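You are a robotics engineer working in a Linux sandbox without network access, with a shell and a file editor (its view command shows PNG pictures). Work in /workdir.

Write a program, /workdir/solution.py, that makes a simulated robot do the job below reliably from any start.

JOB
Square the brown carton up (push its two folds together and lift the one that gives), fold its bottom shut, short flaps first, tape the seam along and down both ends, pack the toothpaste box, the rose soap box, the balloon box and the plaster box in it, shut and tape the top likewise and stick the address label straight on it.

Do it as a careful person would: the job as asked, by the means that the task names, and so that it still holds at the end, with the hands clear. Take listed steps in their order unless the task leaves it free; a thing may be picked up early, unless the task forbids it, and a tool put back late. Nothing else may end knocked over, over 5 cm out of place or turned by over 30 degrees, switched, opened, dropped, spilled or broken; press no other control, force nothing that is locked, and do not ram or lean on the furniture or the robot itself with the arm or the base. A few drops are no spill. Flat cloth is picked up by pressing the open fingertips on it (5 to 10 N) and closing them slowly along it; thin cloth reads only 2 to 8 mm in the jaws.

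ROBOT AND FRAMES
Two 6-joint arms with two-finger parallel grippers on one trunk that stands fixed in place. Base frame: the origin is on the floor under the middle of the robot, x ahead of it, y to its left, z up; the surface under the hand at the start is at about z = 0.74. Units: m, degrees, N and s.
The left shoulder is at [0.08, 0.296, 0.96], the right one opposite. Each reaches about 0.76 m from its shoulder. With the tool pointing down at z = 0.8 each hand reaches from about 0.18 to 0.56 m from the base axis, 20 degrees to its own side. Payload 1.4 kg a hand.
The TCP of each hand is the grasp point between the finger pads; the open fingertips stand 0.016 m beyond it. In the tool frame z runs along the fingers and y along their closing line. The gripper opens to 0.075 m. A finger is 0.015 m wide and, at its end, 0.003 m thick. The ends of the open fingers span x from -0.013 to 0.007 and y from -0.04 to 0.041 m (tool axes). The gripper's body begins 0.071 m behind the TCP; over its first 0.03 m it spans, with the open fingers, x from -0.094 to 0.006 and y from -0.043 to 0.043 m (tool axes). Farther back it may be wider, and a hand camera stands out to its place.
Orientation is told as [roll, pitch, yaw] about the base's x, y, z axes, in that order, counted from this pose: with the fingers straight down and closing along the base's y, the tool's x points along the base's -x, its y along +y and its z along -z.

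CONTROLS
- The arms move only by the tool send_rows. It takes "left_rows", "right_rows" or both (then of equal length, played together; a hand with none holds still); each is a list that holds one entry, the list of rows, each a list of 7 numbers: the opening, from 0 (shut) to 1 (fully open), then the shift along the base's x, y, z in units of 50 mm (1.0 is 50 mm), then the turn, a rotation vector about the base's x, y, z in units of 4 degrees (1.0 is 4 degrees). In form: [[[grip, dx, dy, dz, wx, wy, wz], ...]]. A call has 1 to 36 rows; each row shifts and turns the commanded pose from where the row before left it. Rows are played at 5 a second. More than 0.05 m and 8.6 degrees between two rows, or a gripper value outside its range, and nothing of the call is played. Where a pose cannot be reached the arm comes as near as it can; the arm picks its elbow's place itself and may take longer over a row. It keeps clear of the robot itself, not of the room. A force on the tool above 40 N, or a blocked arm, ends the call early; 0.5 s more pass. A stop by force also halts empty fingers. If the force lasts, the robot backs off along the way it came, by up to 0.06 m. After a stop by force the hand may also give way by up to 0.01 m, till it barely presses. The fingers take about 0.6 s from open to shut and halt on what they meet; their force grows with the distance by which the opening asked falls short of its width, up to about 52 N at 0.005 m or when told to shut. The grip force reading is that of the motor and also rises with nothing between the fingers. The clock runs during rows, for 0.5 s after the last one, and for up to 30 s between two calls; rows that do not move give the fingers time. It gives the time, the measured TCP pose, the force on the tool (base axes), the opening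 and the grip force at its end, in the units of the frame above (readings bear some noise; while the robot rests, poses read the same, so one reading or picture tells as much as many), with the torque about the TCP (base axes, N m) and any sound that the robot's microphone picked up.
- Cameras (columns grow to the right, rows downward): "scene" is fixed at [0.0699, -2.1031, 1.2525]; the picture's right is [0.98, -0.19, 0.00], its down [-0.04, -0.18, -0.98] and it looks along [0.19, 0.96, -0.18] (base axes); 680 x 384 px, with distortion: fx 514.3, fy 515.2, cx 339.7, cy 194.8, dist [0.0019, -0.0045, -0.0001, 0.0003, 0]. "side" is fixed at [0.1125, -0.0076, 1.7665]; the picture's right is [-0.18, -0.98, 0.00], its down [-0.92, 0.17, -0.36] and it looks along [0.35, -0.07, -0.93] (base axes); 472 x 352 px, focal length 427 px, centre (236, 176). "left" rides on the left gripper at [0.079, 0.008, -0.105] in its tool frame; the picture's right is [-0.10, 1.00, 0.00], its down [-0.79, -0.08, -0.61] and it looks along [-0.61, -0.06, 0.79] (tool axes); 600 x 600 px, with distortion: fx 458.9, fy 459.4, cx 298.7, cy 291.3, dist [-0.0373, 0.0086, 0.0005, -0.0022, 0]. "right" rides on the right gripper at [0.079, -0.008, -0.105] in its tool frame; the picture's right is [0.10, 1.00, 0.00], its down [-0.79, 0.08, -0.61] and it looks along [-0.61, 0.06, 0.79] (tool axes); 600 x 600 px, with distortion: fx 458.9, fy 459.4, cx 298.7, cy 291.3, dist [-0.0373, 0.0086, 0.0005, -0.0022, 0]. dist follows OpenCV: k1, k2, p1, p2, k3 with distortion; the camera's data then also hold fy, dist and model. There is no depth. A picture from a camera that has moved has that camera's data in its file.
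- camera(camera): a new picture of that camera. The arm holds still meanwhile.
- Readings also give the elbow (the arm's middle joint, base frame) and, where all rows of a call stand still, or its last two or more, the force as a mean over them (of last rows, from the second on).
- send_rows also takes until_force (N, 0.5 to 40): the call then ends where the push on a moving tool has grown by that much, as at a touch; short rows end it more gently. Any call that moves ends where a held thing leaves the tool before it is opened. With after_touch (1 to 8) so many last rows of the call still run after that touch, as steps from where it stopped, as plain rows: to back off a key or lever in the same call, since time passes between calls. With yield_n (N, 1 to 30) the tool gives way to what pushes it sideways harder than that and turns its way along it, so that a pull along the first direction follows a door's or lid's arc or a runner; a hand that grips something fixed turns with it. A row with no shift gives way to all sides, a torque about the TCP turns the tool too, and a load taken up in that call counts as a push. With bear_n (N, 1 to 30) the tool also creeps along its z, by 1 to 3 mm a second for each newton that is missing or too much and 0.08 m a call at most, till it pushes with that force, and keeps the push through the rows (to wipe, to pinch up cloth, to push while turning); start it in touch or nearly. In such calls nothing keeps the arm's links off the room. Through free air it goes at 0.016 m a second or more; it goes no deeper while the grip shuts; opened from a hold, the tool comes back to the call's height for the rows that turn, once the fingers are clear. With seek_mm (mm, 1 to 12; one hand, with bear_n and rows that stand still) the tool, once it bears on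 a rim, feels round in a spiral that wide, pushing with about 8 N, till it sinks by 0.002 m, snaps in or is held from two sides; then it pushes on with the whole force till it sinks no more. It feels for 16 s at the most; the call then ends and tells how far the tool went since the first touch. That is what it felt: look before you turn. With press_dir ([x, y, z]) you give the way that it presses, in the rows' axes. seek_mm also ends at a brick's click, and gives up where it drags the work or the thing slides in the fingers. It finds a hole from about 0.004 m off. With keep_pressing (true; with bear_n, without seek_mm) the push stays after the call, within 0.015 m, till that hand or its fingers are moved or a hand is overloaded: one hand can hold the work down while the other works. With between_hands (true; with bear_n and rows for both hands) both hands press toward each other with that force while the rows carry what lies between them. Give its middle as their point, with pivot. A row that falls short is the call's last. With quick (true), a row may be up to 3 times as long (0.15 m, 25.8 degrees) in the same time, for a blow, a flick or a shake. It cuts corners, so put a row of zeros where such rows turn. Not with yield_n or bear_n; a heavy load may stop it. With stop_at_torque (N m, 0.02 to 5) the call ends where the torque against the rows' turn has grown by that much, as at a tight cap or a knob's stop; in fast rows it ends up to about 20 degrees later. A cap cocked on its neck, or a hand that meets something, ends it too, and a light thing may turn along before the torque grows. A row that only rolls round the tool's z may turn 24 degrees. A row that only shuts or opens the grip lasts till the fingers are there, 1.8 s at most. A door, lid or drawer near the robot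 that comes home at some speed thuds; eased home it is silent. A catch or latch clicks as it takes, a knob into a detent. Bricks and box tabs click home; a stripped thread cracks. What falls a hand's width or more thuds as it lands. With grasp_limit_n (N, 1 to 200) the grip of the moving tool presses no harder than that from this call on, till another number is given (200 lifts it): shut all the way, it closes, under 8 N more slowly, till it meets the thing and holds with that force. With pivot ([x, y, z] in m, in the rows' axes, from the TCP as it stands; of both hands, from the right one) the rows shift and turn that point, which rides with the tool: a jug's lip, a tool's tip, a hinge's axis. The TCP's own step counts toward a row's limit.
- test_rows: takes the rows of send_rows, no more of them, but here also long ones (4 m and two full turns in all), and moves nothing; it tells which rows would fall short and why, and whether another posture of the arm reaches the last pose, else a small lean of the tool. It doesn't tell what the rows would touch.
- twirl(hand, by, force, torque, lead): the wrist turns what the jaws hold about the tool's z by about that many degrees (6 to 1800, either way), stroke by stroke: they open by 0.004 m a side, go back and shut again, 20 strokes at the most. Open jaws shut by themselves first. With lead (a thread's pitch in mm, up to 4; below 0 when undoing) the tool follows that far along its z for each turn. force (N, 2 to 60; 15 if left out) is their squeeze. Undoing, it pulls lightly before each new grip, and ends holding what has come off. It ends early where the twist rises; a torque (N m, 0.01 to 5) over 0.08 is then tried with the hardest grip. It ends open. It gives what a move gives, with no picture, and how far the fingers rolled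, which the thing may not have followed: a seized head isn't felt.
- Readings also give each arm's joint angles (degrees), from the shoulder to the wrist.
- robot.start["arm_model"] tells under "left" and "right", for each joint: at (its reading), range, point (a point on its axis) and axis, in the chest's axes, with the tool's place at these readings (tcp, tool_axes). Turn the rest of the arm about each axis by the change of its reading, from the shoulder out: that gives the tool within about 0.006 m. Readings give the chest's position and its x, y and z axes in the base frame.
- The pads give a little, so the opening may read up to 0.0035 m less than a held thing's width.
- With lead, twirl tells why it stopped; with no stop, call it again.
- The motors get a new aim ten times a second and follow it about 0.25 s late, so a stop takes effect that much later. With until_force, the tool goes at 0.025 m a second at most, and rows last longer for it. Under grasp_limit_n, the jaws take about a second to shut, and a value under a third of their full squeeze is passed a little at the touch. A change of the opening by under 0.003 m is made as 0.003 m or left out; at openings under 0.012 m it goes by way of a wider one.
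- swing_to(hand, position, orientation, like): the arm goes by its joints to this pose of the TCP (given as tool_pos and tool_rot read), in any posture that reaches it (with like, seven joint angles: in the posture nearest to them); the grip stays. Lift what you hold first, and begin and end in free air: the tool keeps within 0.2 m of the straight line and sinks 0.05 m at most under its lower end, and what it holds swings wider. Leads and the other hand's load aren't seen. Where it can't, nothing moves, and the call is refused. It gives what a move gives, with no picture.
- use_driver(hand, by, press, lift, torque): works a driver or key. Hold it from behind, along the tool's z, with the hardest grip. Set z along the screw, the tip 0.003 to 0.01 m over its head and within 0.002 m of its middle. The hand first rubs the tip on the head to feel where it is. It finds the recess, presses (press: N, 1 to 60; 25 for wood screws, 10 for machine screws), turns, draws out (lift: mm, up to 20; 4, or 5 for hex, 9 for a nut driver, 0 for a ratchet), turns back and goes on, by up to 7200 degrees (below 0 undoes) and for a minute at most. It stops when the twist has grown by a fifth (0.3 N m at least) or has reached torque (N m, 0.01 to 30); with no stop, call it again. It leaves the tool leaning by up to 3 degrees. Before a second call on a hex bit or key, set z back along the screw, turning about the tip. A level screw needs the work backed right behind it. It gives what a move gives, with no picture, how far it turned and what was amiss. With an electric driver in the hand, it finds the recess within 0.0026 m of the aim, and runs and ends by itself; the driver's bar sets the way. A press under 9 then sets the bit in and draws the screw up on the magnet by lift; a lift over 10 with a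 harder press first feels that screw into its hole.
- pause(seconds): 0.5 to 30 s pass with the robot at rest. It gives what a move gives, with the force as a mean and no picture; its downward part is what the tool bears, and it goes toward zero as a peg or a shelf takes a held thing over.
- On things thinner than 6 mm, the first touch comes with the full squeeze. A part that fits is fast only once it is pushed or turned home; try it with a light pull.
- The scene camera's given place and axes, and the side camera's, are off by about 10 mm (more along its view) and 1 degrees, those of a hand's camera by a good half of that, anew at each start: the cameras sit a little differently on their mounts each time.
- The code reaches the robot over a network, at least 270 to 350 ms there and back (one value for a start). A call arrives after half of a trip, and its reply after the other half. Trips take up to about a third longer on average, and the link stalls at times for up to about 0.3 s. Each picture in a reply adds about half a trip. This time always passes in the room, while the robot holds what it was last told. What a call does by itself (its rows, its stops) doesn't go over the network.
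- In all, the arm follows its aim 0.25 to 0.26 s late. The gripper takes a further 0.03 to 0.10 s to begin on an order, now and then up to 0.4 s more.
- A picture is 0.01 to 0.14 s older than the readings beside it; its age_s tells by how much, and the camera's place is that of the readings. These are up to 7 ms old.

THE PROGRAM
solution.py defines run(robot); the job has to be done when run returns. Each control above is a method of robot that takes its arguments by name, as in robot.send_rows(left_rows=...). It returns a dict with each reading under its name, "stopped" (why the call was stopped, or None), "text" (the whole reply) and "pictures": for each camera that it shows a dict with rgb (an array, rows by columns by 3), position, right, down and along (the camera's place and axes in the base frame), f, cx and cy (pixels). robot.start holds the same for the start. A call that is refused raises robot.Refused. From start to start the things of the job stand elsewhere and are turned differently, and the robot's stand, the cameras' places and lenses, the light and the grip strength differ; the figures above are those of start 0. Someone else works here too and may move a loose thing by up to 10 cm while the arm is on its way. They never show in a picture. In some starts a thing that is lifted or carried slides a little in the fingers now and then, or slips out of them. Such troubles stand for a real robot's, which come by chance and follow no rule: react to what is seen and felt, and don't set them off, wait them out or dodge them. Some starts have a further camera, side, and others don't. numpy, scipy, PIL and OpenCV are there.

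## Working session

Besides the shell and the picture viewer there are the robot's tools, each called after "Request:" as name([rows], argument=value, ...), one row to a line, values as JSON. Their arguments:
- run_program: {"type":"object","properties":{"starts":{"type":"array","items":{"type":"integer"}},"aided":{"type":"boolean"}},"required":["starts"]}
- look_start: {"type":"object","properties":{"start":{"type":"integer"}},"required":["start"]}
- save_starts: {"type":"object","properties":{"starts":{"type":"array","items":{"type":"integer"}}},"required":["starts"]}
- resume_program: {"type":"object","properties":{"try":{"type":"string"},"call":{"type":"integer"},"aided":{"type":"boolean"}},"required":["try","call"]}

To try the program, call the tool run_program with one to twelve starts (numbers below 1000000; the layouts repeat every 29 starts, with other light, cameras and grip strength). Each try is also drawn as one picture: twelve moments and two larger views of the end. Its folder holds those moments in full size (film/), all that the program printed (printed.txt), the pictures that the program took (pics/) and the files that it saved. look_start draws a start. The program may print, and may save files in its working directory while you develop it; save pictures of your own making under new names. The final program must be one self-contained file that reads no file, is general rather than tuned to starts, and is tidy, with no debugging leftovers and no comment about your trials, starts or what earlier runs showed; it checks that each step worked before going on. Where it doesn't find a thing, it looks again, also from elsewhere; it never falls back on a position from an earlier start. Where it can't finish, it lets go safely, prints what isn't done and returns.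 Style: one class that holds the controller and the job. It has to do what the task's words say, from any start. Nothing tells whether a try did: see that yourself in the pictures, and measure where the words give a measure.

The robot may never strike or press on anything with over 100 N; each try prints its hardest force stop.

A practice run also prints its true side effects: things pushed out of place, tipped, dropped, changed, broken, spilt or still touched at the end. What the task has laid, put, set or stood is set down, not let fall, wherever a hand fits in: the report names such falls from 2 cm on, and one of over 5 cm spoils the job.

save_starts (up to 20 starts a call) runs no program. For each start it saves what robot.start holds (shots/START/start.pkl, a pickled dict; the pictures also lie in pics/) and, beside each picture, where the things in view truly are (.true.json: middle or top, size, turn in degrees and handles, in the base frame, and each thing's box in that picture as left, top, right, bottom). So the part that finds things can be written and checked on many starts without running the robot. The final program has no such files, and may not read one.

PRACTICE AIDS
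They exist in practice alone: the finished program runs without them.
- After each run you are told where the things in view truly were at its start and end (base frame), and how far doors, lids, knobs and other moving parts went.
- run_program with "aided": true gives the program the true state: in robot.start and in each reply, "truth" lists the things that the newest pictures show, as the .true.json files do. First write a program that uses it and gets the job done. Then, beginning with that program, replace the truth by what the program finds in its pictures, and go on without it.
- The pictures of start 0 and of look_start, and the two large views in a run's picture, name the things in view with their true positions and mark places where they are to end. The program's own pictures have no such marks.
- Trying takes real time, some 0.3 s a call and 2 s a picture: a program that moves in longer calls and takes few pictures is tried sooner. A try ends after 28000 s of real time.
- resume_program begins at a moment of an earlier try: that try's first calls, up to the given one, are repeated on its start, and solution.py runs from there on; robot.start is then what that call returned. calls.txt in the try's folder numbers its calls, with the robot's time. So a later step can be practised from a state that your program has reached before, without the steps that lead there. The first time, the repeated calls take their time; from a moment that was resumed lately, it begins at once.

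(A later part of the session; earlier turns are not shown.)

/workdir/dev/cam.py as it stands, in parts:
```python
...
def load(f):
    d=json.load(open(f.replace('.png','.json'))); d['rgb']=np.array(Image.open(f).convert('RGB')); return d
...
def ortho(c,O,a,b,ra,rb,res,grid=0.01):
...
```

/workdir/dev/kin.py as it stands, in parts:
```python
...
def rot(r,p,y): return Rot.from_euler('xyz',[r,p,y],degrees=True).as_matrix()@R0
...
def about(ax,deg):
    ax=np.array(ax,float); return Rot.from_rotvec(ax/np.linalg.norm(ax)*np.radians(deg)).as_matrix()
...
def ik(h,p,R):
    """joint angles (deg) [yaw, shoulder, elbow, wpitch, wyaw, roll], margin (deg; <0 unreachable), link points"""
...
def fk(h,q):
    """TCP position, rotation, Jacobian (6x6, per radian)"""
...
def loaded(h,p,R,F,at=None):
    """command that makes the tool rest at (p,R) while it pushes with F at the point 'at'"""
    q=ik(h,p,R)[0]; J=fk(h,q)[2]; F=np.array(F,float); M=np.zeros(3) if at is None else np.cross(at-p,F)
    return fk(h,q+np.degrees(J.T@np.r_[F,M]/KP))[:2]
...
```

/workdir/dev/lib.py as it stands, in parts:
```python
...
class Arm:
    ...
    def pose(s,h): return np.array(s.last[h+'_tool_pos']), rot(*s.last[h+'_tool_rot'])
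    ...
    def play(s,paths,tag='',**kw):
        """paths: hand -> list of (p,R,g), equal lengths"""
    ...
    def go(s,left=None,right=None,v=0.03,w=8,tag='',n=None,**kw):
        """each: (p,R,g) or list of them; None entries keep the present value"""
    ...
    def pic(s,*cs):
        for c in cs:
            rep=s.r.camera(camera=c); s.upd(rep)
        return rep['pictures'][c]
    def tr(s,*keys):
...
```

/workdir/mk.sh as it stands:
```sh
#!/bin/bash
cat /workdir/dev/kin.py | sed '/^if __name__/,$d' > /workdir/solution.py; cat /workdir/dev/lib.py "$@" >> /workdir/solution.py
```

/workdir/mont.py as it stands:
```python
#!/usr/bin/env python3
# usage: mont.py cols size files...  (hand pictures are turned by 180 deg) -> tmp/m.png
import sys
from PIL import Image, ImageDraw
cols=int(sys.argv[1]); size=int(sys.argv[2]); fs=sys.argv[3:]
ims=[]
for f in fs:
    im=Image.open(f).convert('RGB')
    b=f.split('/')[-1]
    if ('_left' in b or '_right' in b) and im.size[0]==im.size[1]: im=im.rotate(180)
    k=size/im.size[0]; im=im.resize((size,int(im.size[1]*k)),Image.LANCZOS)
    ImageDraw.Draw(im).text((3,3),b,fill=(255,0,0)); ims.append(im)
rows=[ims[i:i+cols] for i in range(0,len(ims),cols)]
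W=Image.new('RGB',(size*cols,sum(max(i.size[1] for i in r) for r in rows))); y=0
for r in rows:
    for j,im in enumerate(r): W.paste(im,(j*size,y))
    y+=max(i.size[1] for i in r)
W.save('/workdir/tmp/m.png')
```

```bash
cd /workdir && ls runs/00[3-9]*/pics/*.png | tr '\n' ' '; python3 - <<'E'
import json
d=json.load(open('shots/3/pics/000_side.true.json'))
for t in (d if isinstance(d,list) else d.get('things',d)): print(t)
E
```

```text
runs/003_start0/pics/000_left.png runs/003_start0/pics/000_right.png runs/003_start0/pics/000_scene.png runs/003_start0/pics/000_side.png runs/003_start0/pics/002_left.png runs/003_start0/pics/004_left.png runs/003_start0/pics/007_left.png runs/003_start0/pics/009_left.png runs/003_start0/pics/012_left.png runs/003_start0/pics/014_left.png runs/003_start0/pics/016_left.png runs/003_start0/pics/020_right.png runs/003_start0/pics/022_right.png runs/003_start0/pics/025_right.png runs/003_start0/pics/027_right.png runs/003_start0/pics/031_right.png runs/003_start0/pics/032_scene.png runs/003_start0/pics/033_side.png runs/004_start5/pics/000_left.png runs/004_start5/pics/000_right.png runs/004_start5/pics/000_scene.png runs/004_start5/pics/000_side.png runs/004_start5/pics/001_side.png runs/004_start5/pics/004_right.png runs/004_start5/pics/007_right.png runs/004_start5/pics/009_right.png runs/004_start5/pics/012_right.png runs/004_start5/pics/014_right.png runs/004_start5/pics/017_right.png runs/004_start5/pics/019_left.png runs/004_start5/pics/020_side.png runs/004_start5/pics/021_scene.png runs/004_start5/pics/023_left.png runs/004_start5/pics/024_side.png runs/004_start5/pics/027_left.png runs/004_start5/pics/028_side.png runs/005_start3/pics/000_left.png runs/005_start3/pics/000_right.png runs/005_start3/pics/000_scene.png runs/005_start3/pics/000_side.png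 runs/005_start3/pics/001_side.png runs/005_start3/pics/005_left.png runs/005_start3/pics/006_right.png runs/005_start3/pics/007_side.png runs/005_start3/pics/018_left.png runs/005_start3/pics/019_right.png runs/005_start3/pics/020_side.png runs/005_start3/pics/026_left.png runs/005_start3/pics/027_right.png runs/005_start3/pics/029_side.png runs/005_start3/pics/035_left.png runs/005_start3/pics/036_right.png runs/005_start3/pics/037_side.png runs/005_start3/pics/042_left.png runs/005_start3/pics/043_right.png runs/005_start3/pics/044_side.png runs/005_start3/pics/049_side.png runs/005_start3/pics/050_scene.png runs/006_start3/pics/000_left.png runs/006_start3/pics/000_right.png runs/006_start3/pics/000_scene.png runs/006_start3/pics/000_side.png runs/006_start3/pics/001_side.png runs/006_start3/pics/005_right.png runs/006_start3/pics/006_side.png runs/006_start3/pics/017_right.png runs/006_start3/pics/018_side.png runs/006_start3/pics/024_right.png runs/006_start3/pics/025_side.png runs/006_start3/pics/032_right.png runs/006_start3/pics/033_side.png runs/006_start3/pics/038_right.png runs/006_start3/pics/039_side.png runs/006_start3/pics/043_side.png runs/006_start3/pics/044_scene.png runs/007_start3/pics/000_left.png runs/007_start3/pics/000_right.png runs/007_start3/pics/000_scene.png runs/007_start3/pics/000_side.png runs/007_start3/pics/001_side.png runs/007_start3/pics/039_right.png runs/007_start3/pics/040_left.png runs/007_start3/pics/042_side.png runs/008_start3/pics/000_left.png runs/008_start3/pics/000_right.png runs/008_start3/pics/000_scene.png runs/008_start3/pics/000_side.png runs/008_start3/pics/001_side.png runs/008_start3/pics/010_left.png runs/008_start3/pics/011_right.png runs/009_start22/pics/000_left.png runs/009_start22/pics/000_right.png runs/009_start22/pics/000_scene.png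 runs/009_start22/pics/000_side.png {'name': 'toothpaste box', 'centre': [0.31, 0.191, 0.756], 'size': [0.135, 0.038, 0.032], 'yaw': 104.0, 'tilt': 0, 'foot_top_z': [0.74, 0.772], 'box': [180, 161, 219, 189]}
{'name': 'brown carton inside', 'top': [0.405, -0.005, 0.828], 'size': [0.228, 0.158], 'yaw': -90.0}
{'name': 'rose soap box', 'centre': [0.419, 0.245, 0.755], 'size': [0.082, 0.054, 0.03], 'yaw': 168.0, 'tilt': 0, 'foot_top_z': [0.74, 0.77], 'box': [195, 131, 223, 157]}
{'name': 'balloon box', 'centre': [0.351, 0.367, 0.758], 'size': [0.072, 0.048, 0.036], 'yaw': 138.0, 'tilt': 0, 'foot_top_z': [0.74, 0.776], 'box': [160, 127, 183, 145]}
{'name': 'plaster box', 'centre': [0.335, -0.37, 0.753], 'size': [0.078, 0.05, 0.026], 'yaw': -93.0, 'tilt': 0, 'foot_top_z': [0.74, 0.766], 'box': [317, 266, 347, 296]}
{'name': 'address label', 'centre': [0.535, 0.24, 0.815], 'size': [0.076, 0.114, 0.0], 'yaw': -90.0, 'tilt': 0, 'foot_top_z': [0.814, 0.816], 'box': [212, 98, 250, 133]}
{'name': 'blue tape gun', 'centre': [0.484, -0.441, 0.769], 'size': [0.307, 0.125, 0.058], 'yaw': 10.0, 'tilt': 0, 'foot_top_z': [0.74, 0.798], 'handles': [[0.395, -0.474, 0.769]], 'box': [362, 226, 419, 308]}
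{'name': 'brown carton right bottom flap', 'centre': [0.36, -0.21, 0.745], 'handles': [[0.325, -0.183, 0.744]], 'moves': 'turns', 'axis': [0.0, 1.0, -0.03], 'pivot': [0.403, -0.21, 0.745], 'now': -0.0, 'shut_open': [90.0, 0.0]}
{'name': 'brown carton back bottom flap', 'centre': [0.356, -0.175, 0.752], 'handles': [[0.321, -0.214, 0.752]], 'moves': 'turns', 'axis': [0.0, -1.0, 0.0], 'pivot': [0.399, -0.175, 0.752], 'now': 0.0, 'shut_open': [90.0, 0.0], 'box': [255, 203, 325, 269]}
{'name': 'brown carton right wall', 'centre': [0.45, -0.21, 0.745], 'moves': 'turns', 'axis': [-1.0, 0.0, 0.0], 'pivot': [0.45, -0.125, 0.743], 'now': 2.0, 'shut_open': [90.0, 0.0]}
{'name': 'brown carton back wall', 'centre': [0.45, -0.175, 0.752], 'moves': 'turns', 'axis': [-1.0, 0.0, 0.0], 'pivot': [0.45, -0.295, 0.75], 'now': 178.0, 'shut_open': [90.0, 0.0], 'box': [270, 181, 344, 250]}
{'name': 'brown carton right top flap', 'centre': [0.54, -0.21, 0.745], 'handles': [[0.575, -0.21, 0.745]], 'moves': 'turns', 'axis': [0.0, -1.0, 0.03], 'pivot': [0.497, -0.21, 0.745], 'now': -0.0, 'shut_open': [90.0, 0.0]}
{'name': 'brown carton back top flap', 'centre': [0.544, -0.175, 0.752], 'handles': [[0.579, -0.175, 0.752]], 'moves': 'turns', 'axis': [0.0, 1.0, 0.0], 'pivot': [0.501, -0.175, 0.752], 'now': 0.0, 'shut_open': [90.0, 0.0], 'box': [289, 164, 358, 225]}
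```

```bash
cd /workdir && ./mont.py 3 600 runs/003_start0/pics/0{20,22,25,27,31}_right.png runs/004_start5/pics/0{04,07,09,12}_right.png
```

```text
(no output)
```

View /workdir/tmp/m.png

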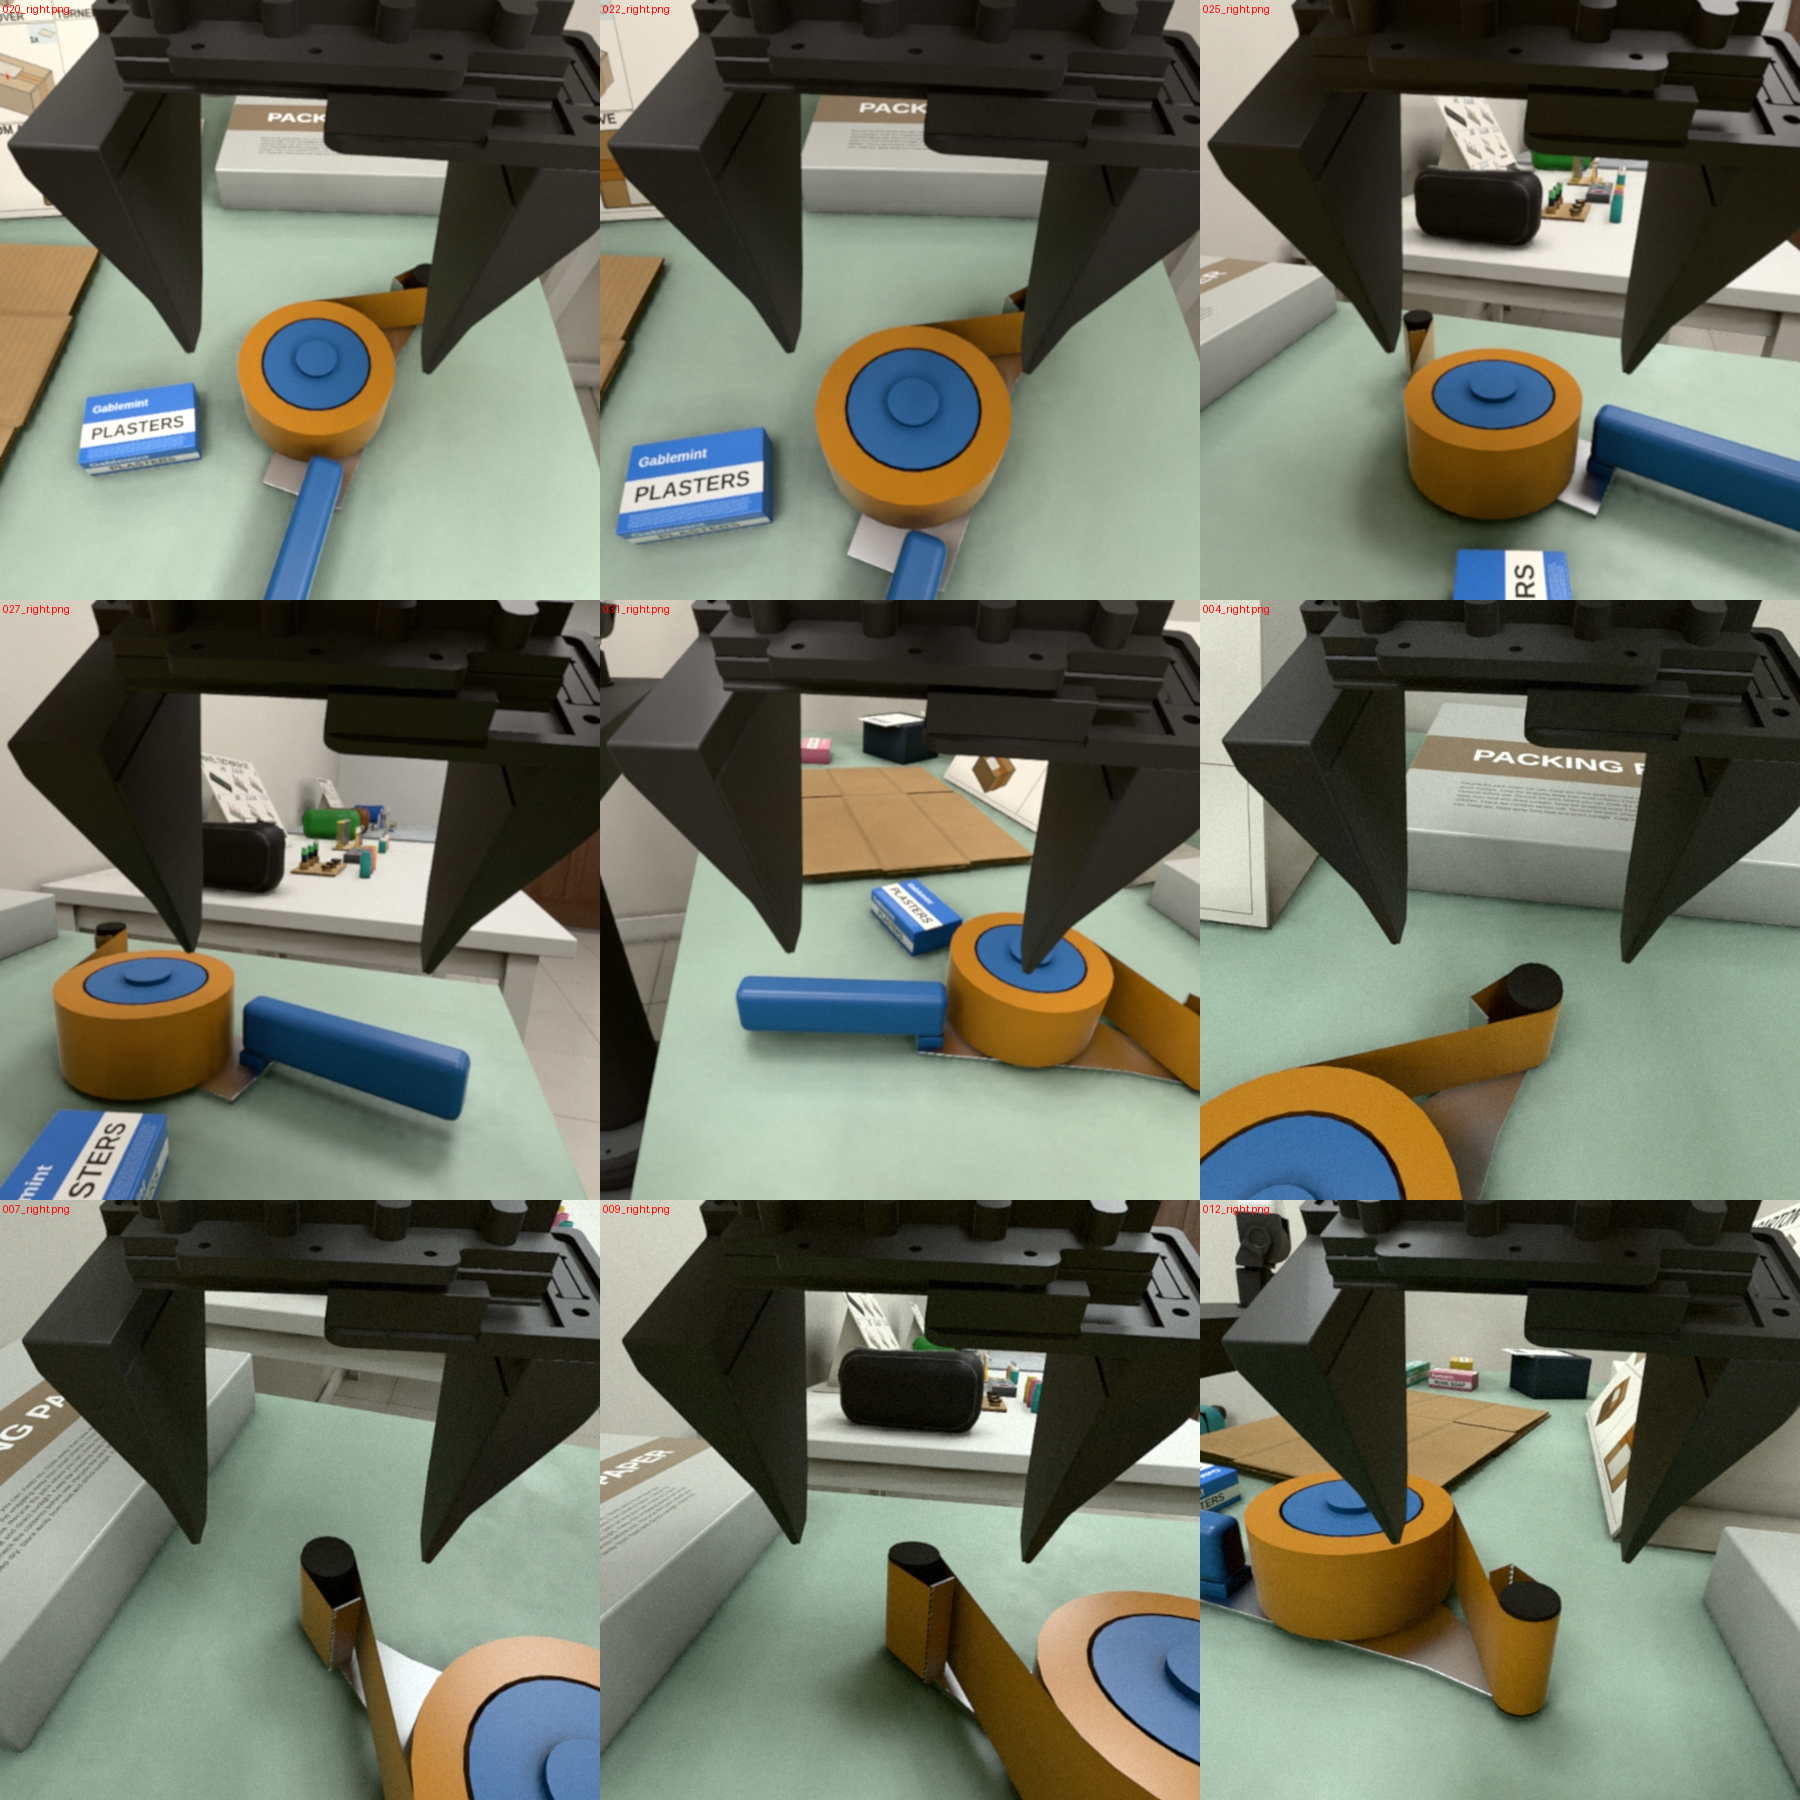

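```bash
cd /workdir && ./mont.py 3 600 runs/003_start0/pics/0{02,04,07,09,12,14}_left.png
```

```text
(no output)
```

View /workdir/tmp/m.png

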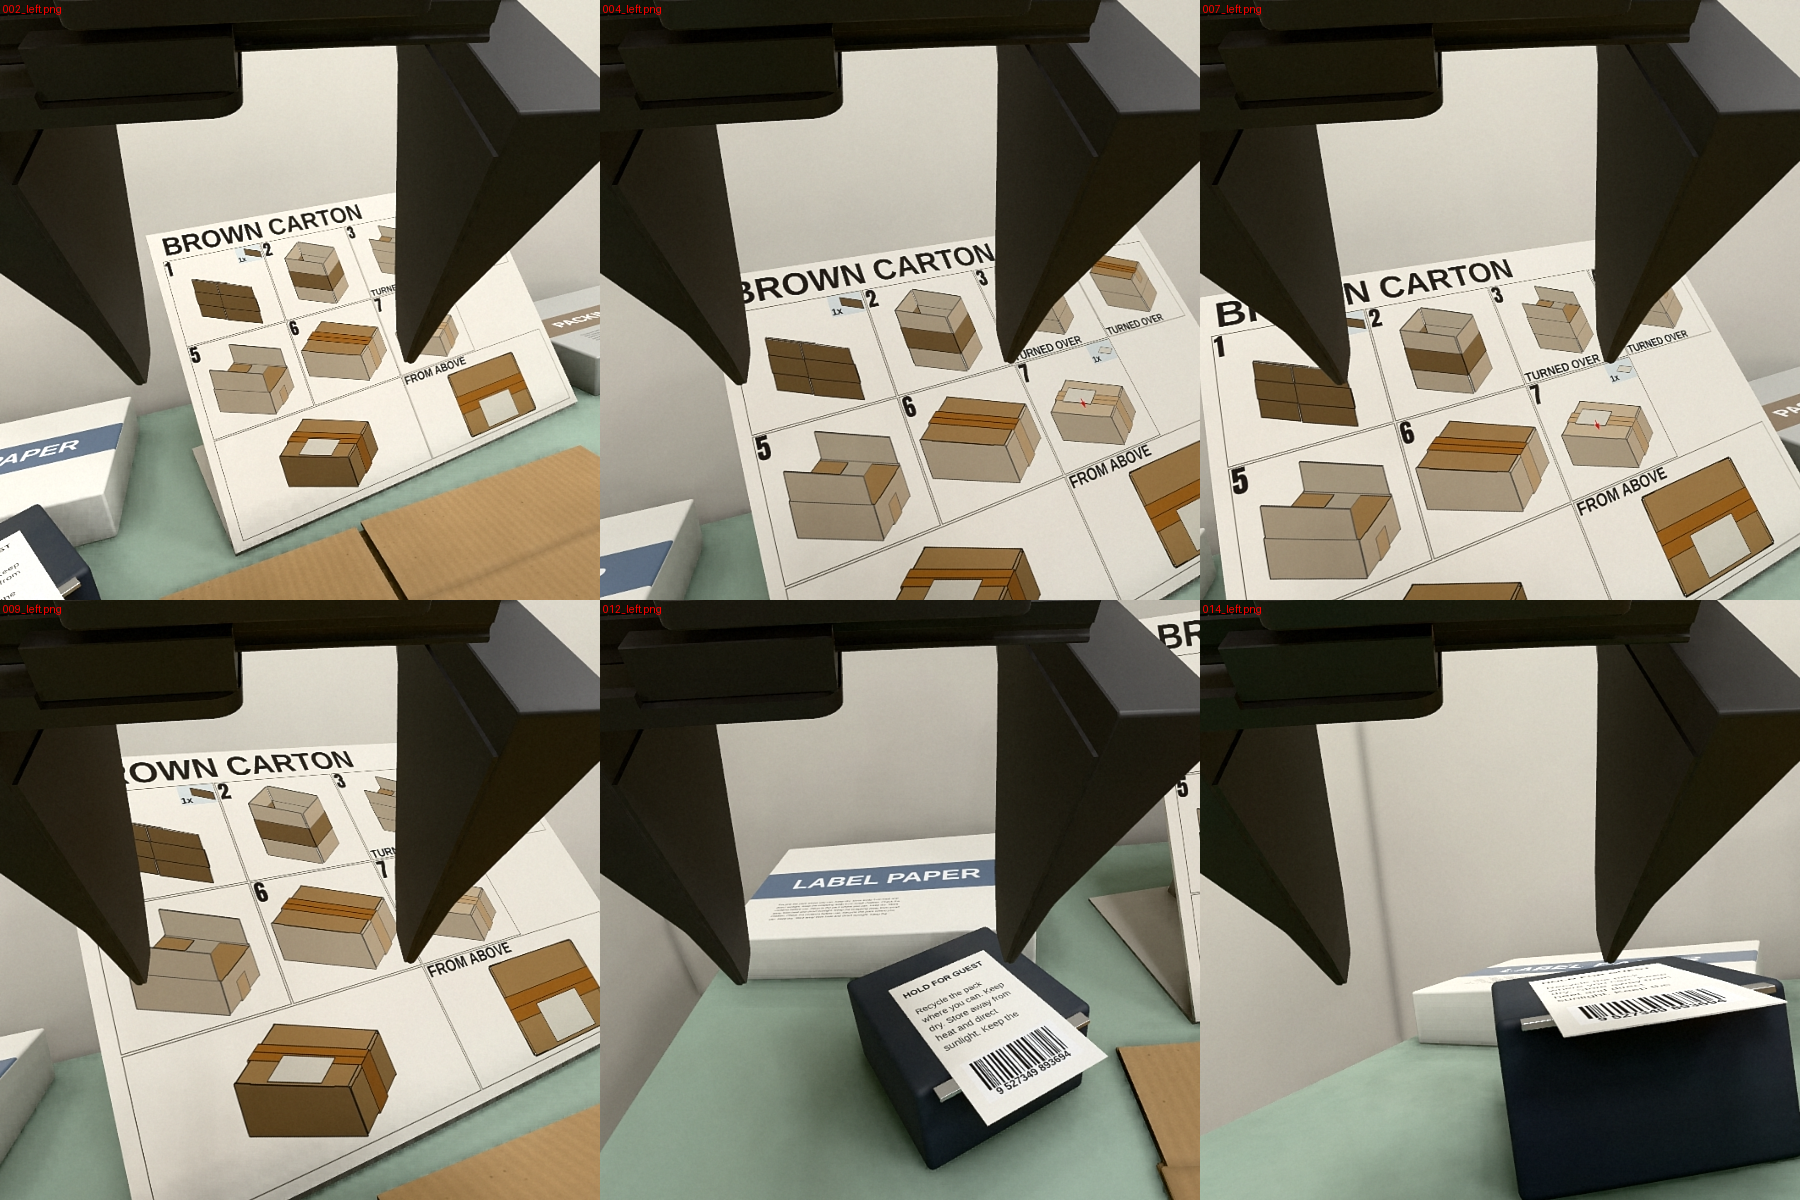

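```bash
cd /workdir && cat > tmp/s1.py <<'E'
import sys; sys.path.insert(0,'dev')
from kin import *
import itertools
ROLLER=np.array([.142,-.051,0]); ez=np.array([0,0,1.])
def grasp(tilt,flip,xg=-.05):
    R=rot(0,-tilt,0) if not flip else about(ez,180)@rot(0,-tilt,0)
    tip=np.array([xg,-.0175,-.025]); return tip-0.016*R[:,2],R
def hand(G,p,T,gam):
    x=-ez*np.cos(np.radians(gam))+T*np.sin(np.radians(gam)); z=np.cross(ez,T); Rg=np.column_stack([x,np.cross(z,x),z])
    return p+Rg@(G[0]-ROLLER),Rg@G[1]
def path(C,T,top):
    e=.131
    return [(C-e*T+ez*(top-.055),30),(C-e*T+ez*top,20),(C-.12*T+ez*(top+.011),0),(C+ez*(top+.011),-30),(C+.12*T+ez*(top+.011),-60),(C+e*T+ez*top,-70),(C+e*T+ez*(top-.07),-75),(C+e*T+ez*(top-.07),-25)]
res=[]
for h in ('right','left'):
  for tilt,flip in ((30,0),(40,0),(15,0),(0,0),(0,1),(-20,1),(20,1)):
    G=grasp(tilt,flip,-.05 if tilt>=30 or flip else -.085); best=[]
    for cx,cy,ya in itertools.product((.33,.37,.41,.45,.5),np.arange(-.1,.21,.05),range(0,360,15)):
        T=np.array([np.cos(np.radians(ya)),np.sin(np.radians(ya)),0]); m=99
        for top in (.93,.85):
            for p,g in path(np.array([cx,cy,0]),T,top):
                m=min(m,ik(h,*hand(G,p,T,g))[1])
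                if m<-30: break
            if m<-30: break
        best.append((round(m),cx,round(cy,2),ya))
    best.sort(reverse=True); print(h,tilt,flip,[tuple(map(float,b)) for b in best[:5]], 'n>5:',sum(b[0]>5 for b in best))
E
python3 tmp/s1.py
```

```text
right 30 0 [(-30.0, 0.41, 0.15, 105.0), (-30.0, 0.41, -0.05, 150.0), (-30.0, 0.37, 0.2, 105.0), (-30.0, 0.37, -0.05, 45.0), (-30.0, 0.37, -0.05, 15.0)] n>5: 0
right 40 0 [(-30.0, 0.45, 0.2, 105.0), (-30.0, 0.45, 0.15, 30.0), (-30.0, 0.41, -0.1, 0.0), (-31.0, 0.5, 0.1, 90.0), (-31.0, 0.5, -0.05, 75.0)] n>5: 0
right 15 0 [(-30.0, 0.45, -0.05, 45.0), (-30.0, 0.41, -0.05, 30.0), (-30.0, 0.41, -0.1, 45.0), (-30.0, 0.33, 0.1, 105.0), (-30.0, 0.33, 0.0, 90.0)] n>5: 0
right 0 0 [(-32.0, 0.5, 0.2, 150.0), (-32.0, 0.5, 0.2, 135.0), (-32.0, 0.5, 0.2, 120.0), (-32.0, 0.5, 0.2, 105.0), (-32.0, 0.5, 0.2, 90.0)] n>5: 0
right 0 1 [(36.0, 0.33, 0.2, 150.0), (35.0, 0.5, 0.1, 135.0), (35.0, 0.37, 0.2, 150.0), (34.0, 0.41, 0.2, 150.0), (33.0, 0.45, 0.1, 135.0)] n>5: 61
right -20 1 [(27.0, 0.37, 0.1, 150.0), (25.0, 0.45, 0.05, 135.0), (25.0, 0.45, 0.0, 135.0), (25.0, 0.45, -0.05, 135.0), (25.0, 0.37, 0.05, 150.0)] n>5: 42
right 20 1 [(13.0, 0.5, 0.15, 135.0), (8.0, 0.45, 0.2, 150.0), (7.0, 0.45, 0.2, 135.0), (6.0, 0.45, 0.15, 135.0), (6.0, 0.41, 0.2, 150.0)] n>5: 5
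left 30 0 [(-30.0, 0.5, 0.05, 15.0), (-30.0, 0.45, 0.15, 15.0), (-30.0, 0.45, 0.1, 15.0), (-30.0, 0.41, 0.2, 15.0), (-30.0, 0.41, 0.15, 15.0)] n>5: 0
left 40 0 [(-30.0, 0.5, 0.15, 330.0), (-30.0, 0.5, 0.0, 315.0), (-30.0, 0.37, 0.05, 75.0), (-30.0, 0.37, 0.05, 60.0), (-30.0, 0.37, 0.0, 60.0)] n>5: 0
left 15 0 [(-30.0, 0.5, 0.2, 0.0), (-30.0, 0.5, -0.05, 15.0), (-30.0, 0.45, 0.05, 15.0), (-30.0, 0.41, 0.15, 330.0), (-31.0, 0.5, 0.15, 30.0)] n>5: 0
left 0 0 [(-32.0, 0.5, 0.2, 120.0), (-32.0, 0.5, 0.2, 105.0), (-32.0, 0.5, 0.2, 90.0), (-32.0, 0.5, 0.2, 75.0), (-32.0, 0.5, 0.2, 60.0)] n>5: 0
left 0 1 [(31.0, 0.45, -0.1, 45.0), (29.0, 0.5, -0.05, 45.0), (29.0, 0.45, -0.05, 45.0), (28.0, 0.5, -0.1, 45.0), (24.0, 0.5, 0.05, 60.0)] n>5: 65
left -20 1 [(26.0, 0.5, 0.0, 60.0), (26.0, 0.41, -0.1, 45.0), (26.0, 0.37, -0.1, 45.0), (26.0, 0.33, -0.1, 45.0), (25.0, 0.5, 0.1, 75.0)] n>5: 64
left 20 1 [(7.0, 0.5, -0.1, 45.0), (0.0, 0.45, -0.1, 45.0), (-1.0, 0.5, -0.05, 45.0), (-1.0, 0.5, -0.1, 60.0), (-4.0, 0.5, -0.05, 60.0)] n>5: 1
```

```bash
cd /workdir && cat > tmp/s2.py <<'E'
import sys; sys.path.insert(0,'dev')
exec(open('tmp/s1.py').read().split('res=[]')[0])
def ranges(h,G,p,T,lo,hi,m=3):
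    ok=[g for g in range(lo,hi+1,10) if ik(h,*hand(G,p,T,g))[1]>m]
    return (ok[0],ok[-1]) if ok else None
for tilt,flip in ((35,0),(0,0),(0,1)):
  G=grasp(tilt,flip,-.05 if tilt>=30 or flip else -.085)
  for cx,cy,ya in ((.42,0,90),(.42,0,120),(.42,0,150),(.42,0,180),(.42,-.1,180),(.42,.1,180),(.42,0,210)):
    T=np.array([np.cos(np.radians(ya)),np.sin(np.radians(ya)),0]); C=np.array([cx,cy,0])
    print(tilt,flip,cx,cy,ya,[[ranges('right',G,C+e*T+ez*(top+dz),T,-130,130) for e,dz in ((-.131,-.05),(0,.011),(.131,-.05))] for top in (.93,.85)])
E
python3 tmp/s2.py
```

```text
35 0 0.42 0 90 [[None, (70, 70), (60, 70)], [None, None, (60, 60)]]
35 0 0.42 0 120 [[(-90, 90), (-90, 80), None], [(-80, 90), (-90, 80), None]]
35 0 0.42 0 150 [[(-80, -70), (-90, -80), (-90, 90)], [(-70, -70), (-80, -80), None]]
35 0 0.42 0 180 [[(-80, -30), (-80, -60), None], [(-70, -30), (-70, -60), None]]
35 0 0.42 -0.1 180 [[(-80, -10), (-70, 0), (-30, 20)], [(-70, -10), (-60, 10), (-30, 30)]]
35 0 0.42 0.1 180 [[(-80, -60), (-90, -70), (-80, -70)], [(-70, -60), (-70, -70), (-70, -70)]]
35 0 0.42 0 210 [[(-80, -30), (-80, -30), (-90, -10)], [(-80, -30), (-80, -20), (-90, 0)]]
0 0 0.42 0 90 [[(-110, -70), (-130, -70), None], [(-80, -70), (-130, -70), None]]
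0 0 0.42 0 120 [[(-80, 70), (-120, 70), (-130, -70)], [None, (-100, -70), (-130, -70)]]
0 0 0.42 0 150 [[(-70, 130), (-90, 110), (-80, -70)], [(70, 120), (70, 100), None]]
0 0 0.42 0 180 [[(-80, -70), (-80, 130), (70, 100)], [None, (70, 130), (70, 90)]]
0 0 0.42 -0.1 180 [[(-80, -70), (-80, 130), (70, 90)], [None, (130, 130), None]]
0 0 0.42 0.1 180 [[(-100, -70), (-90, 130), (-70, 120)], [(-80, -70), (-70, 130), (70, 120)]]
0 0 0.42 0 210 [[None, None, None], [None, None, None]]
0 1 0.42 0 90 [[(-110, 50), (-110, 70), (-40, 60)], [(-110, 30), (-110, 50), (-40, 40)]]
0 1 0.42 0 120 [[(-90, 90), (-110, 80), (-110, 60)], [(-60, 70), (-110, 60), (-110, 40)]]
0 1 0.42 0 150 [[(-70, 80), (-90, 110), (-80, 80)], [(-50, 60), (-70, 110), (-60, 50)]]
0 1 0.42 0 180 [[(-80, 10), (-80, 110), (-50, 110)], [(-60, 10), (-60, 60), (-30, 110)]]
0 1 0.42 -0.1 180 [[(-70, -10), (-70, 20), (-50, 110)], [(-50, -10), (-50, 20), (-20, 110)]]
0 1 0.42 0.1 180 [[(-80, 0), (-90, 30), (-70, 110)], [(-70, 0), (-70, 40), (-50, 110)]]
0 1 0.42 0 210 [[None, None, None], [None, None, None]]
```

```bash
cd /workdir
cat > tmp/o.py <<'E'
import sys; sys.path.insert(0,'dev')
from cam import *
import pickle
ims=[]
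for s in map(int,sys.argv[1:]):
    c=pickle.load(open(f'shots/{s}/start.pkl','rb'))['pictures']['side']
    im=ortho(c,[0.95,0.75,0.745],[0,-1,0],[-1,0,0],(0,1.5),(0,0.9),0.0025,grid=0)
    for y in np.arange(-.7,.71,.1): cv2.line(im,(int((.75-y)/.0025),0),(int((.75-y)/.0025),360),(255,0,0) if abs(y)<.01 else (0,120,255),1)
    for x in np.arange(.1,.91,.1): cv2.line(im,(0,int((.95-x)/.0025)),(600,int((.95-x)/.0025)),(255,0,0) if abs(x-.5)<.01 else (0,120,255),1)
    cv2.putText(im,str(s),(5,20),0,.7,(255,255,0),2); ims.append(im)
while len(ims)%3: ims.append(ims[0]*0)
Image.fromarray(np.vstack([np.hstack(ims[i:i+3]) for i in range(0,len(ims),3)])).save('tmp/m.png')
E
python3 tmp/o.py 0 2 3 4 5 7 11 13 16 18 20 28
```

```text
(no output)
```

View /workdir/tmp/m.png

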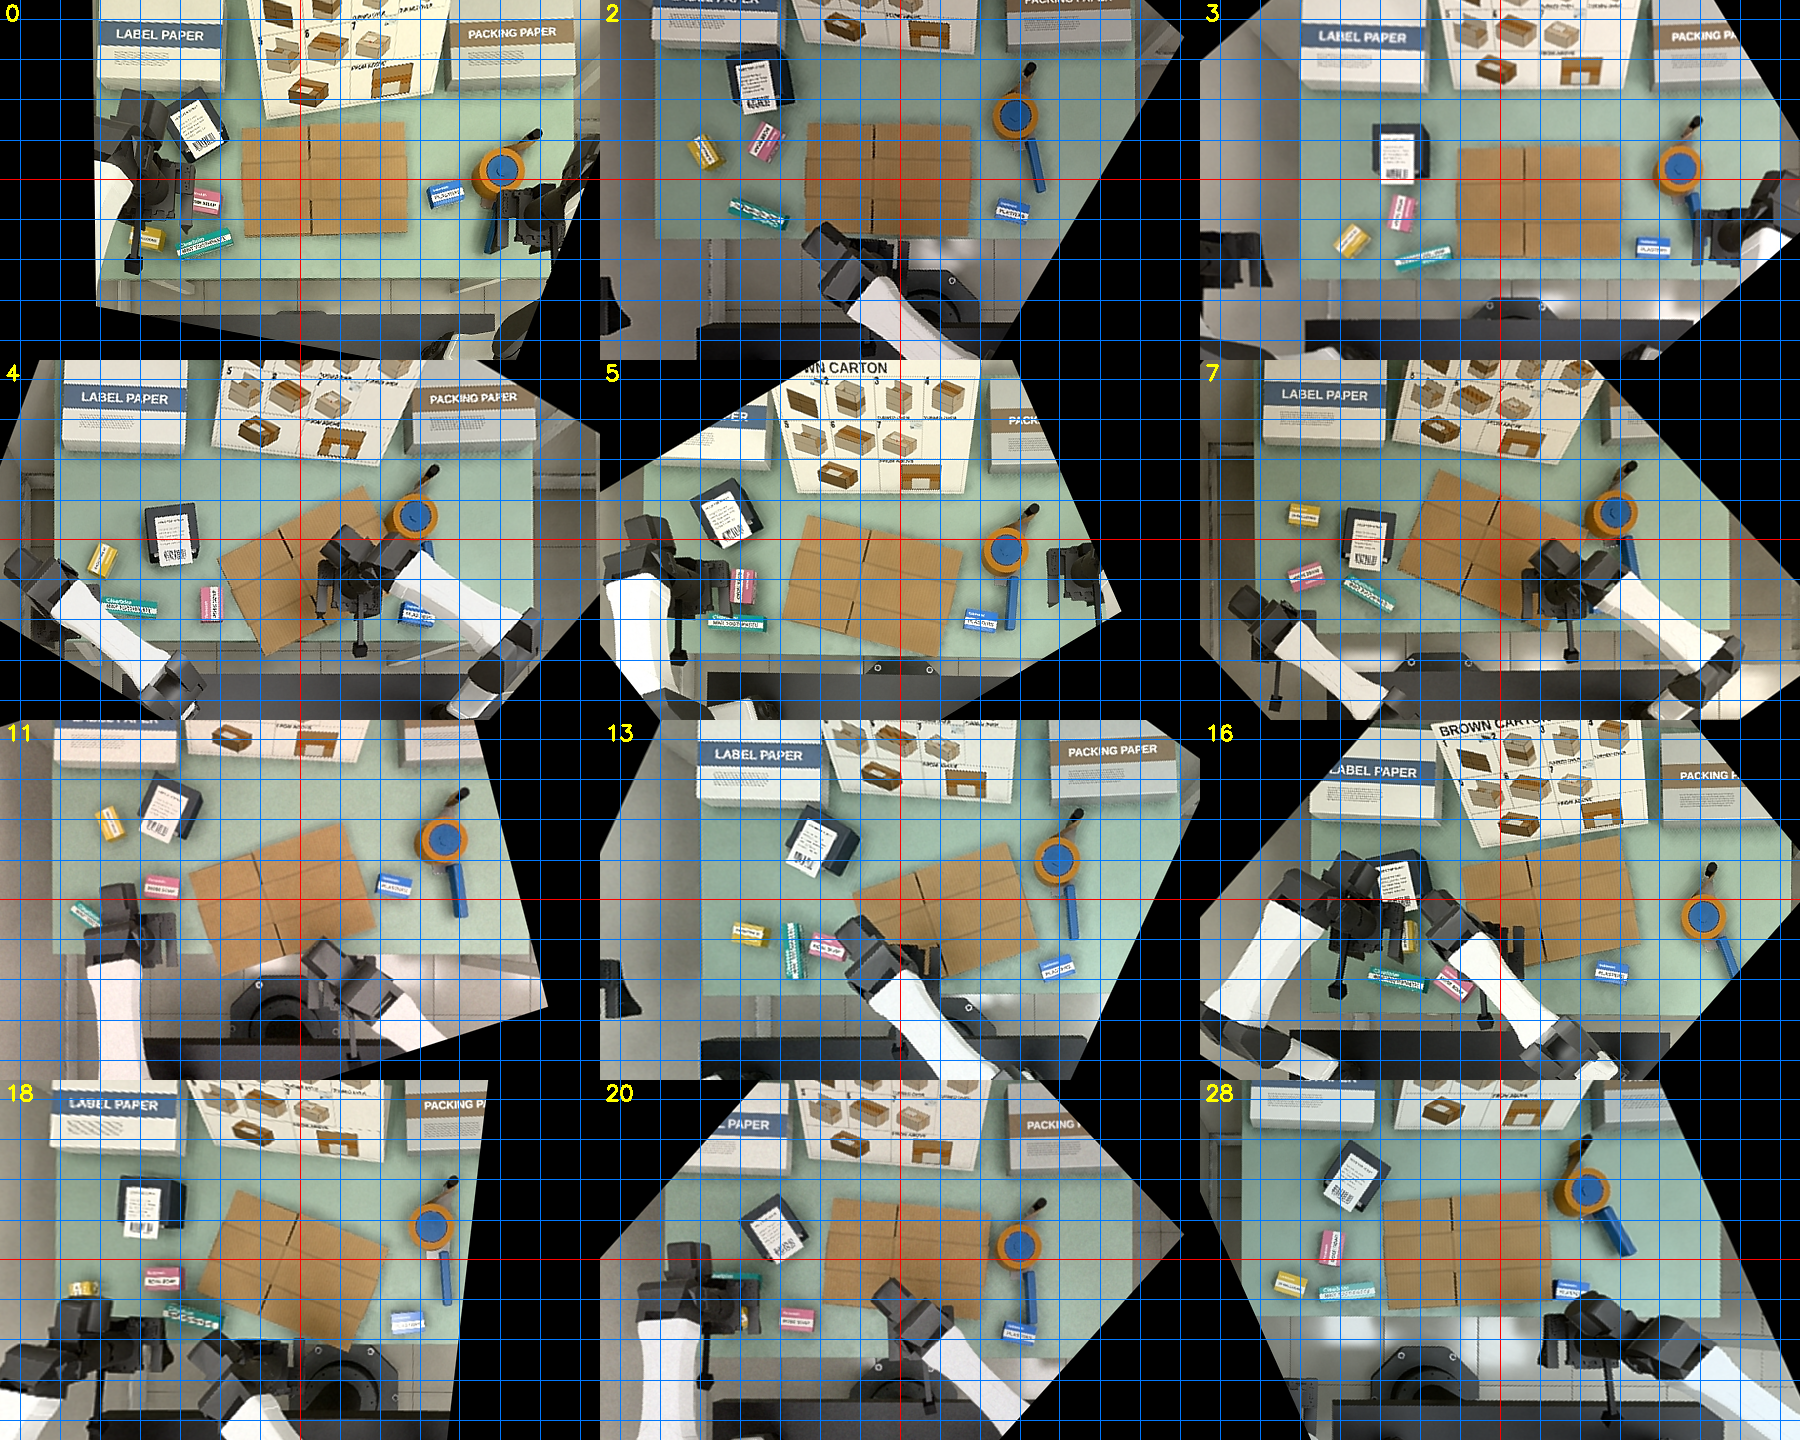

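```bash
cd /workdir && cat >> dev/lib.py <<'E'
    def swing(s,left=None,right=None,tag='',speed=1.0,**kw):
        """joint-space move; each: (p,R,g) or list"""
        T={h:(t if isinstance(t,list) else [t]) for h,t in (('left',left),('right',right)) if t is not None}
        q={h:ik(h,*s.cmd[h])[0] for h in T}; g={h:s.g[h] for h in T}; paths={h:[] for h in T}
        for k in range(max(len(t) for t in T.values())):
            q1={}; m=1
            for h in T:
                t=list(T[h][min(k,len(T[h])-1)])+[None]; q1[h]=ik(h,t[0],t[1])[0]
                if t[2] is not None: g[h]=t[2]
                P=[fk(h,q[h]+(q1[h]-q[h])*f) for f in np.linspace(0,1,11)]
                m=max(m,int(np.ceil(10*max(max(np.linalg.norm(a[0]-b[0])/0.04,np.degrees(Rot.from_matrix(a[1]@b[1].T).magnitude())/8) for a,b in zip(P,P[1:]))/speed)))
            for h in T:
                paths[h]+=[(*fk(h,q[h]+(q1[h]-q[h])*i/m)[:2],g[h]) for i in range(1,m+1)]; q[h]=q1[h]
        return s.play(paths,tag,**kw)
ez=np.array([0,0,1.])
def hv(a): a=np.radians(a); return np.array([np.cos(a),np.sin(a),0])
def look(at,az,el,d,off=22):
    """tool pose whose camera sees 'at' from distance d, looking toward azimuth az, el degrees below level"""
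    R=rot(0,-(90-el-off),az); ray=hv(az)*np.cos(np.radians(el))-ez*np.sin(np.radians(el))
    return np.array(at)-ray*d-R@np.array([.079,0,-.105]),R
E
cat > dev/e7.py <<'E'
ROLLER=np.array([.142,-.051,0])
def grasp(tilt,flip,xg=-.05,z=-.024):
    R=rot(0,-tilt,180*flip); return np.array([xg,-.0175,z])-0.016*R[:,2],R
def run(robot):
    c=Arm(robot); c.pic('side'); t=c.truth['blue tape gun']; gp=np.array(t['centre']); gR=about(ez,t['yaw'])
    def hold(G,p,R,g=None): return p+R@G[0],R@G[1],g
    G=grasp(30,0,-.055)
    c.swing(right=hold(G,gp+.12*ez,gR,.7),left=(*look([.45,-.12,.77],-50,35,.36),1))
    c.go(right=hold(G,gp+.03*ez,gR)); c.go(right=hold(G,gp,gR),v=.008); c.go(right=(None,None,0),n=4); c.tr('gun')
    c.go(right=hold(G,gp+.06*ez,gR),v=.01); c.pic('side'); c.tr('gun'); print(robot.pause(seconds=1)['text'][-700:])
    gp=np.array([.44,-.47,.769]); gR=about(ez,90)
    c.go(right=hold(G,gp+.06*ez,gR),w=6); c.go(right=hold(G,gp+.002*ez,gR),v=.008); c.go(right=(None,None,.7),n=3)
    c.go(right=hold(G,gp+.1*ez,gR)); c.pic('side'); c.tr('gun')
    t=c.truth['blue tape gun']; gp=np.array(t['centre']); gR=about(ez,t['yaw']); G=grasp(0,1,-.05)
    c.swing(right=hold(G,gp+.09*ez,gR)); c.pic('right')
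    c.go(right=hold(G,gp+.03*ez,gR)); c.go(right=hold(G,gp,gR),v=.008); c.go(right=(None,None,0),n=4); c.pic('side'); c.tr('gun')
    c.go(right=hold(G,gp+.15*ez,gR),v=.015); c.pic('side'); c.tr('gun')
    T=hv(125); C=np.array([.46,-.14,.754+.011])
    def gun(e,dz,gam,F=(0,0,0)):
        x=-ez*np.cos(np.radians(gam))+T*np.sin(np.radians(gam)); z=np.cross(ez,T); R=np.column_stack([x,np.cross(z,x),z]); p=C+e*T+dz*ez
        return (*loaded('right',*hold(G,p-R@ROLLER,R)[:2],F,p),0)
    def rep(tag):
        p,R=c.pose('right'); Rg=R@G[1].T; r=p+Rg@(ROLLER-G[0])-C
        print('  ',tag,'roller e,s,z',np.round([r@T,r@np.cross(ez,T),r[2]],4),'gam',round(np.degrees(np.arctan2(Rg[:,0]@T,-Rg[2,0])),1)); c.tr('tape','inside')
    c.swing(right=gun(-.09,.12,-20),speed=.6); c.pic('left','side'); rep('air')
    c.go(right=gun(-.09,.03,-20),v=.01); c.pic('left'); rep('near')
    for F in (0,3,7): c.go(right=gun(-.09,0,-20,(0,0,-F)),v=.006); rep(f'F{F}')
    c.pic('left')
    for e in (-.06,-.03,0,.03,.06): c.go(right=gun(e,0,-20,(0,0,-7)),v=.006); rep(f'e{e}')
    c.pic('left','side'); rep('')
    for gam in (0,20,35,50,65): c.go(right=gun(.06,0,gam,(0,0,-5)),v=.01,w=3); c.pic('left'); rep(f'g{gam}')
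    c.go(right=gun(.06,.08,50),v=.01); c.pic('left','side'); rep('up')
    print([t for t in c.truth.values() if 'tape' in t['name']])
E
./mk.sh dev/e7.py
```

```text
(no output)
```

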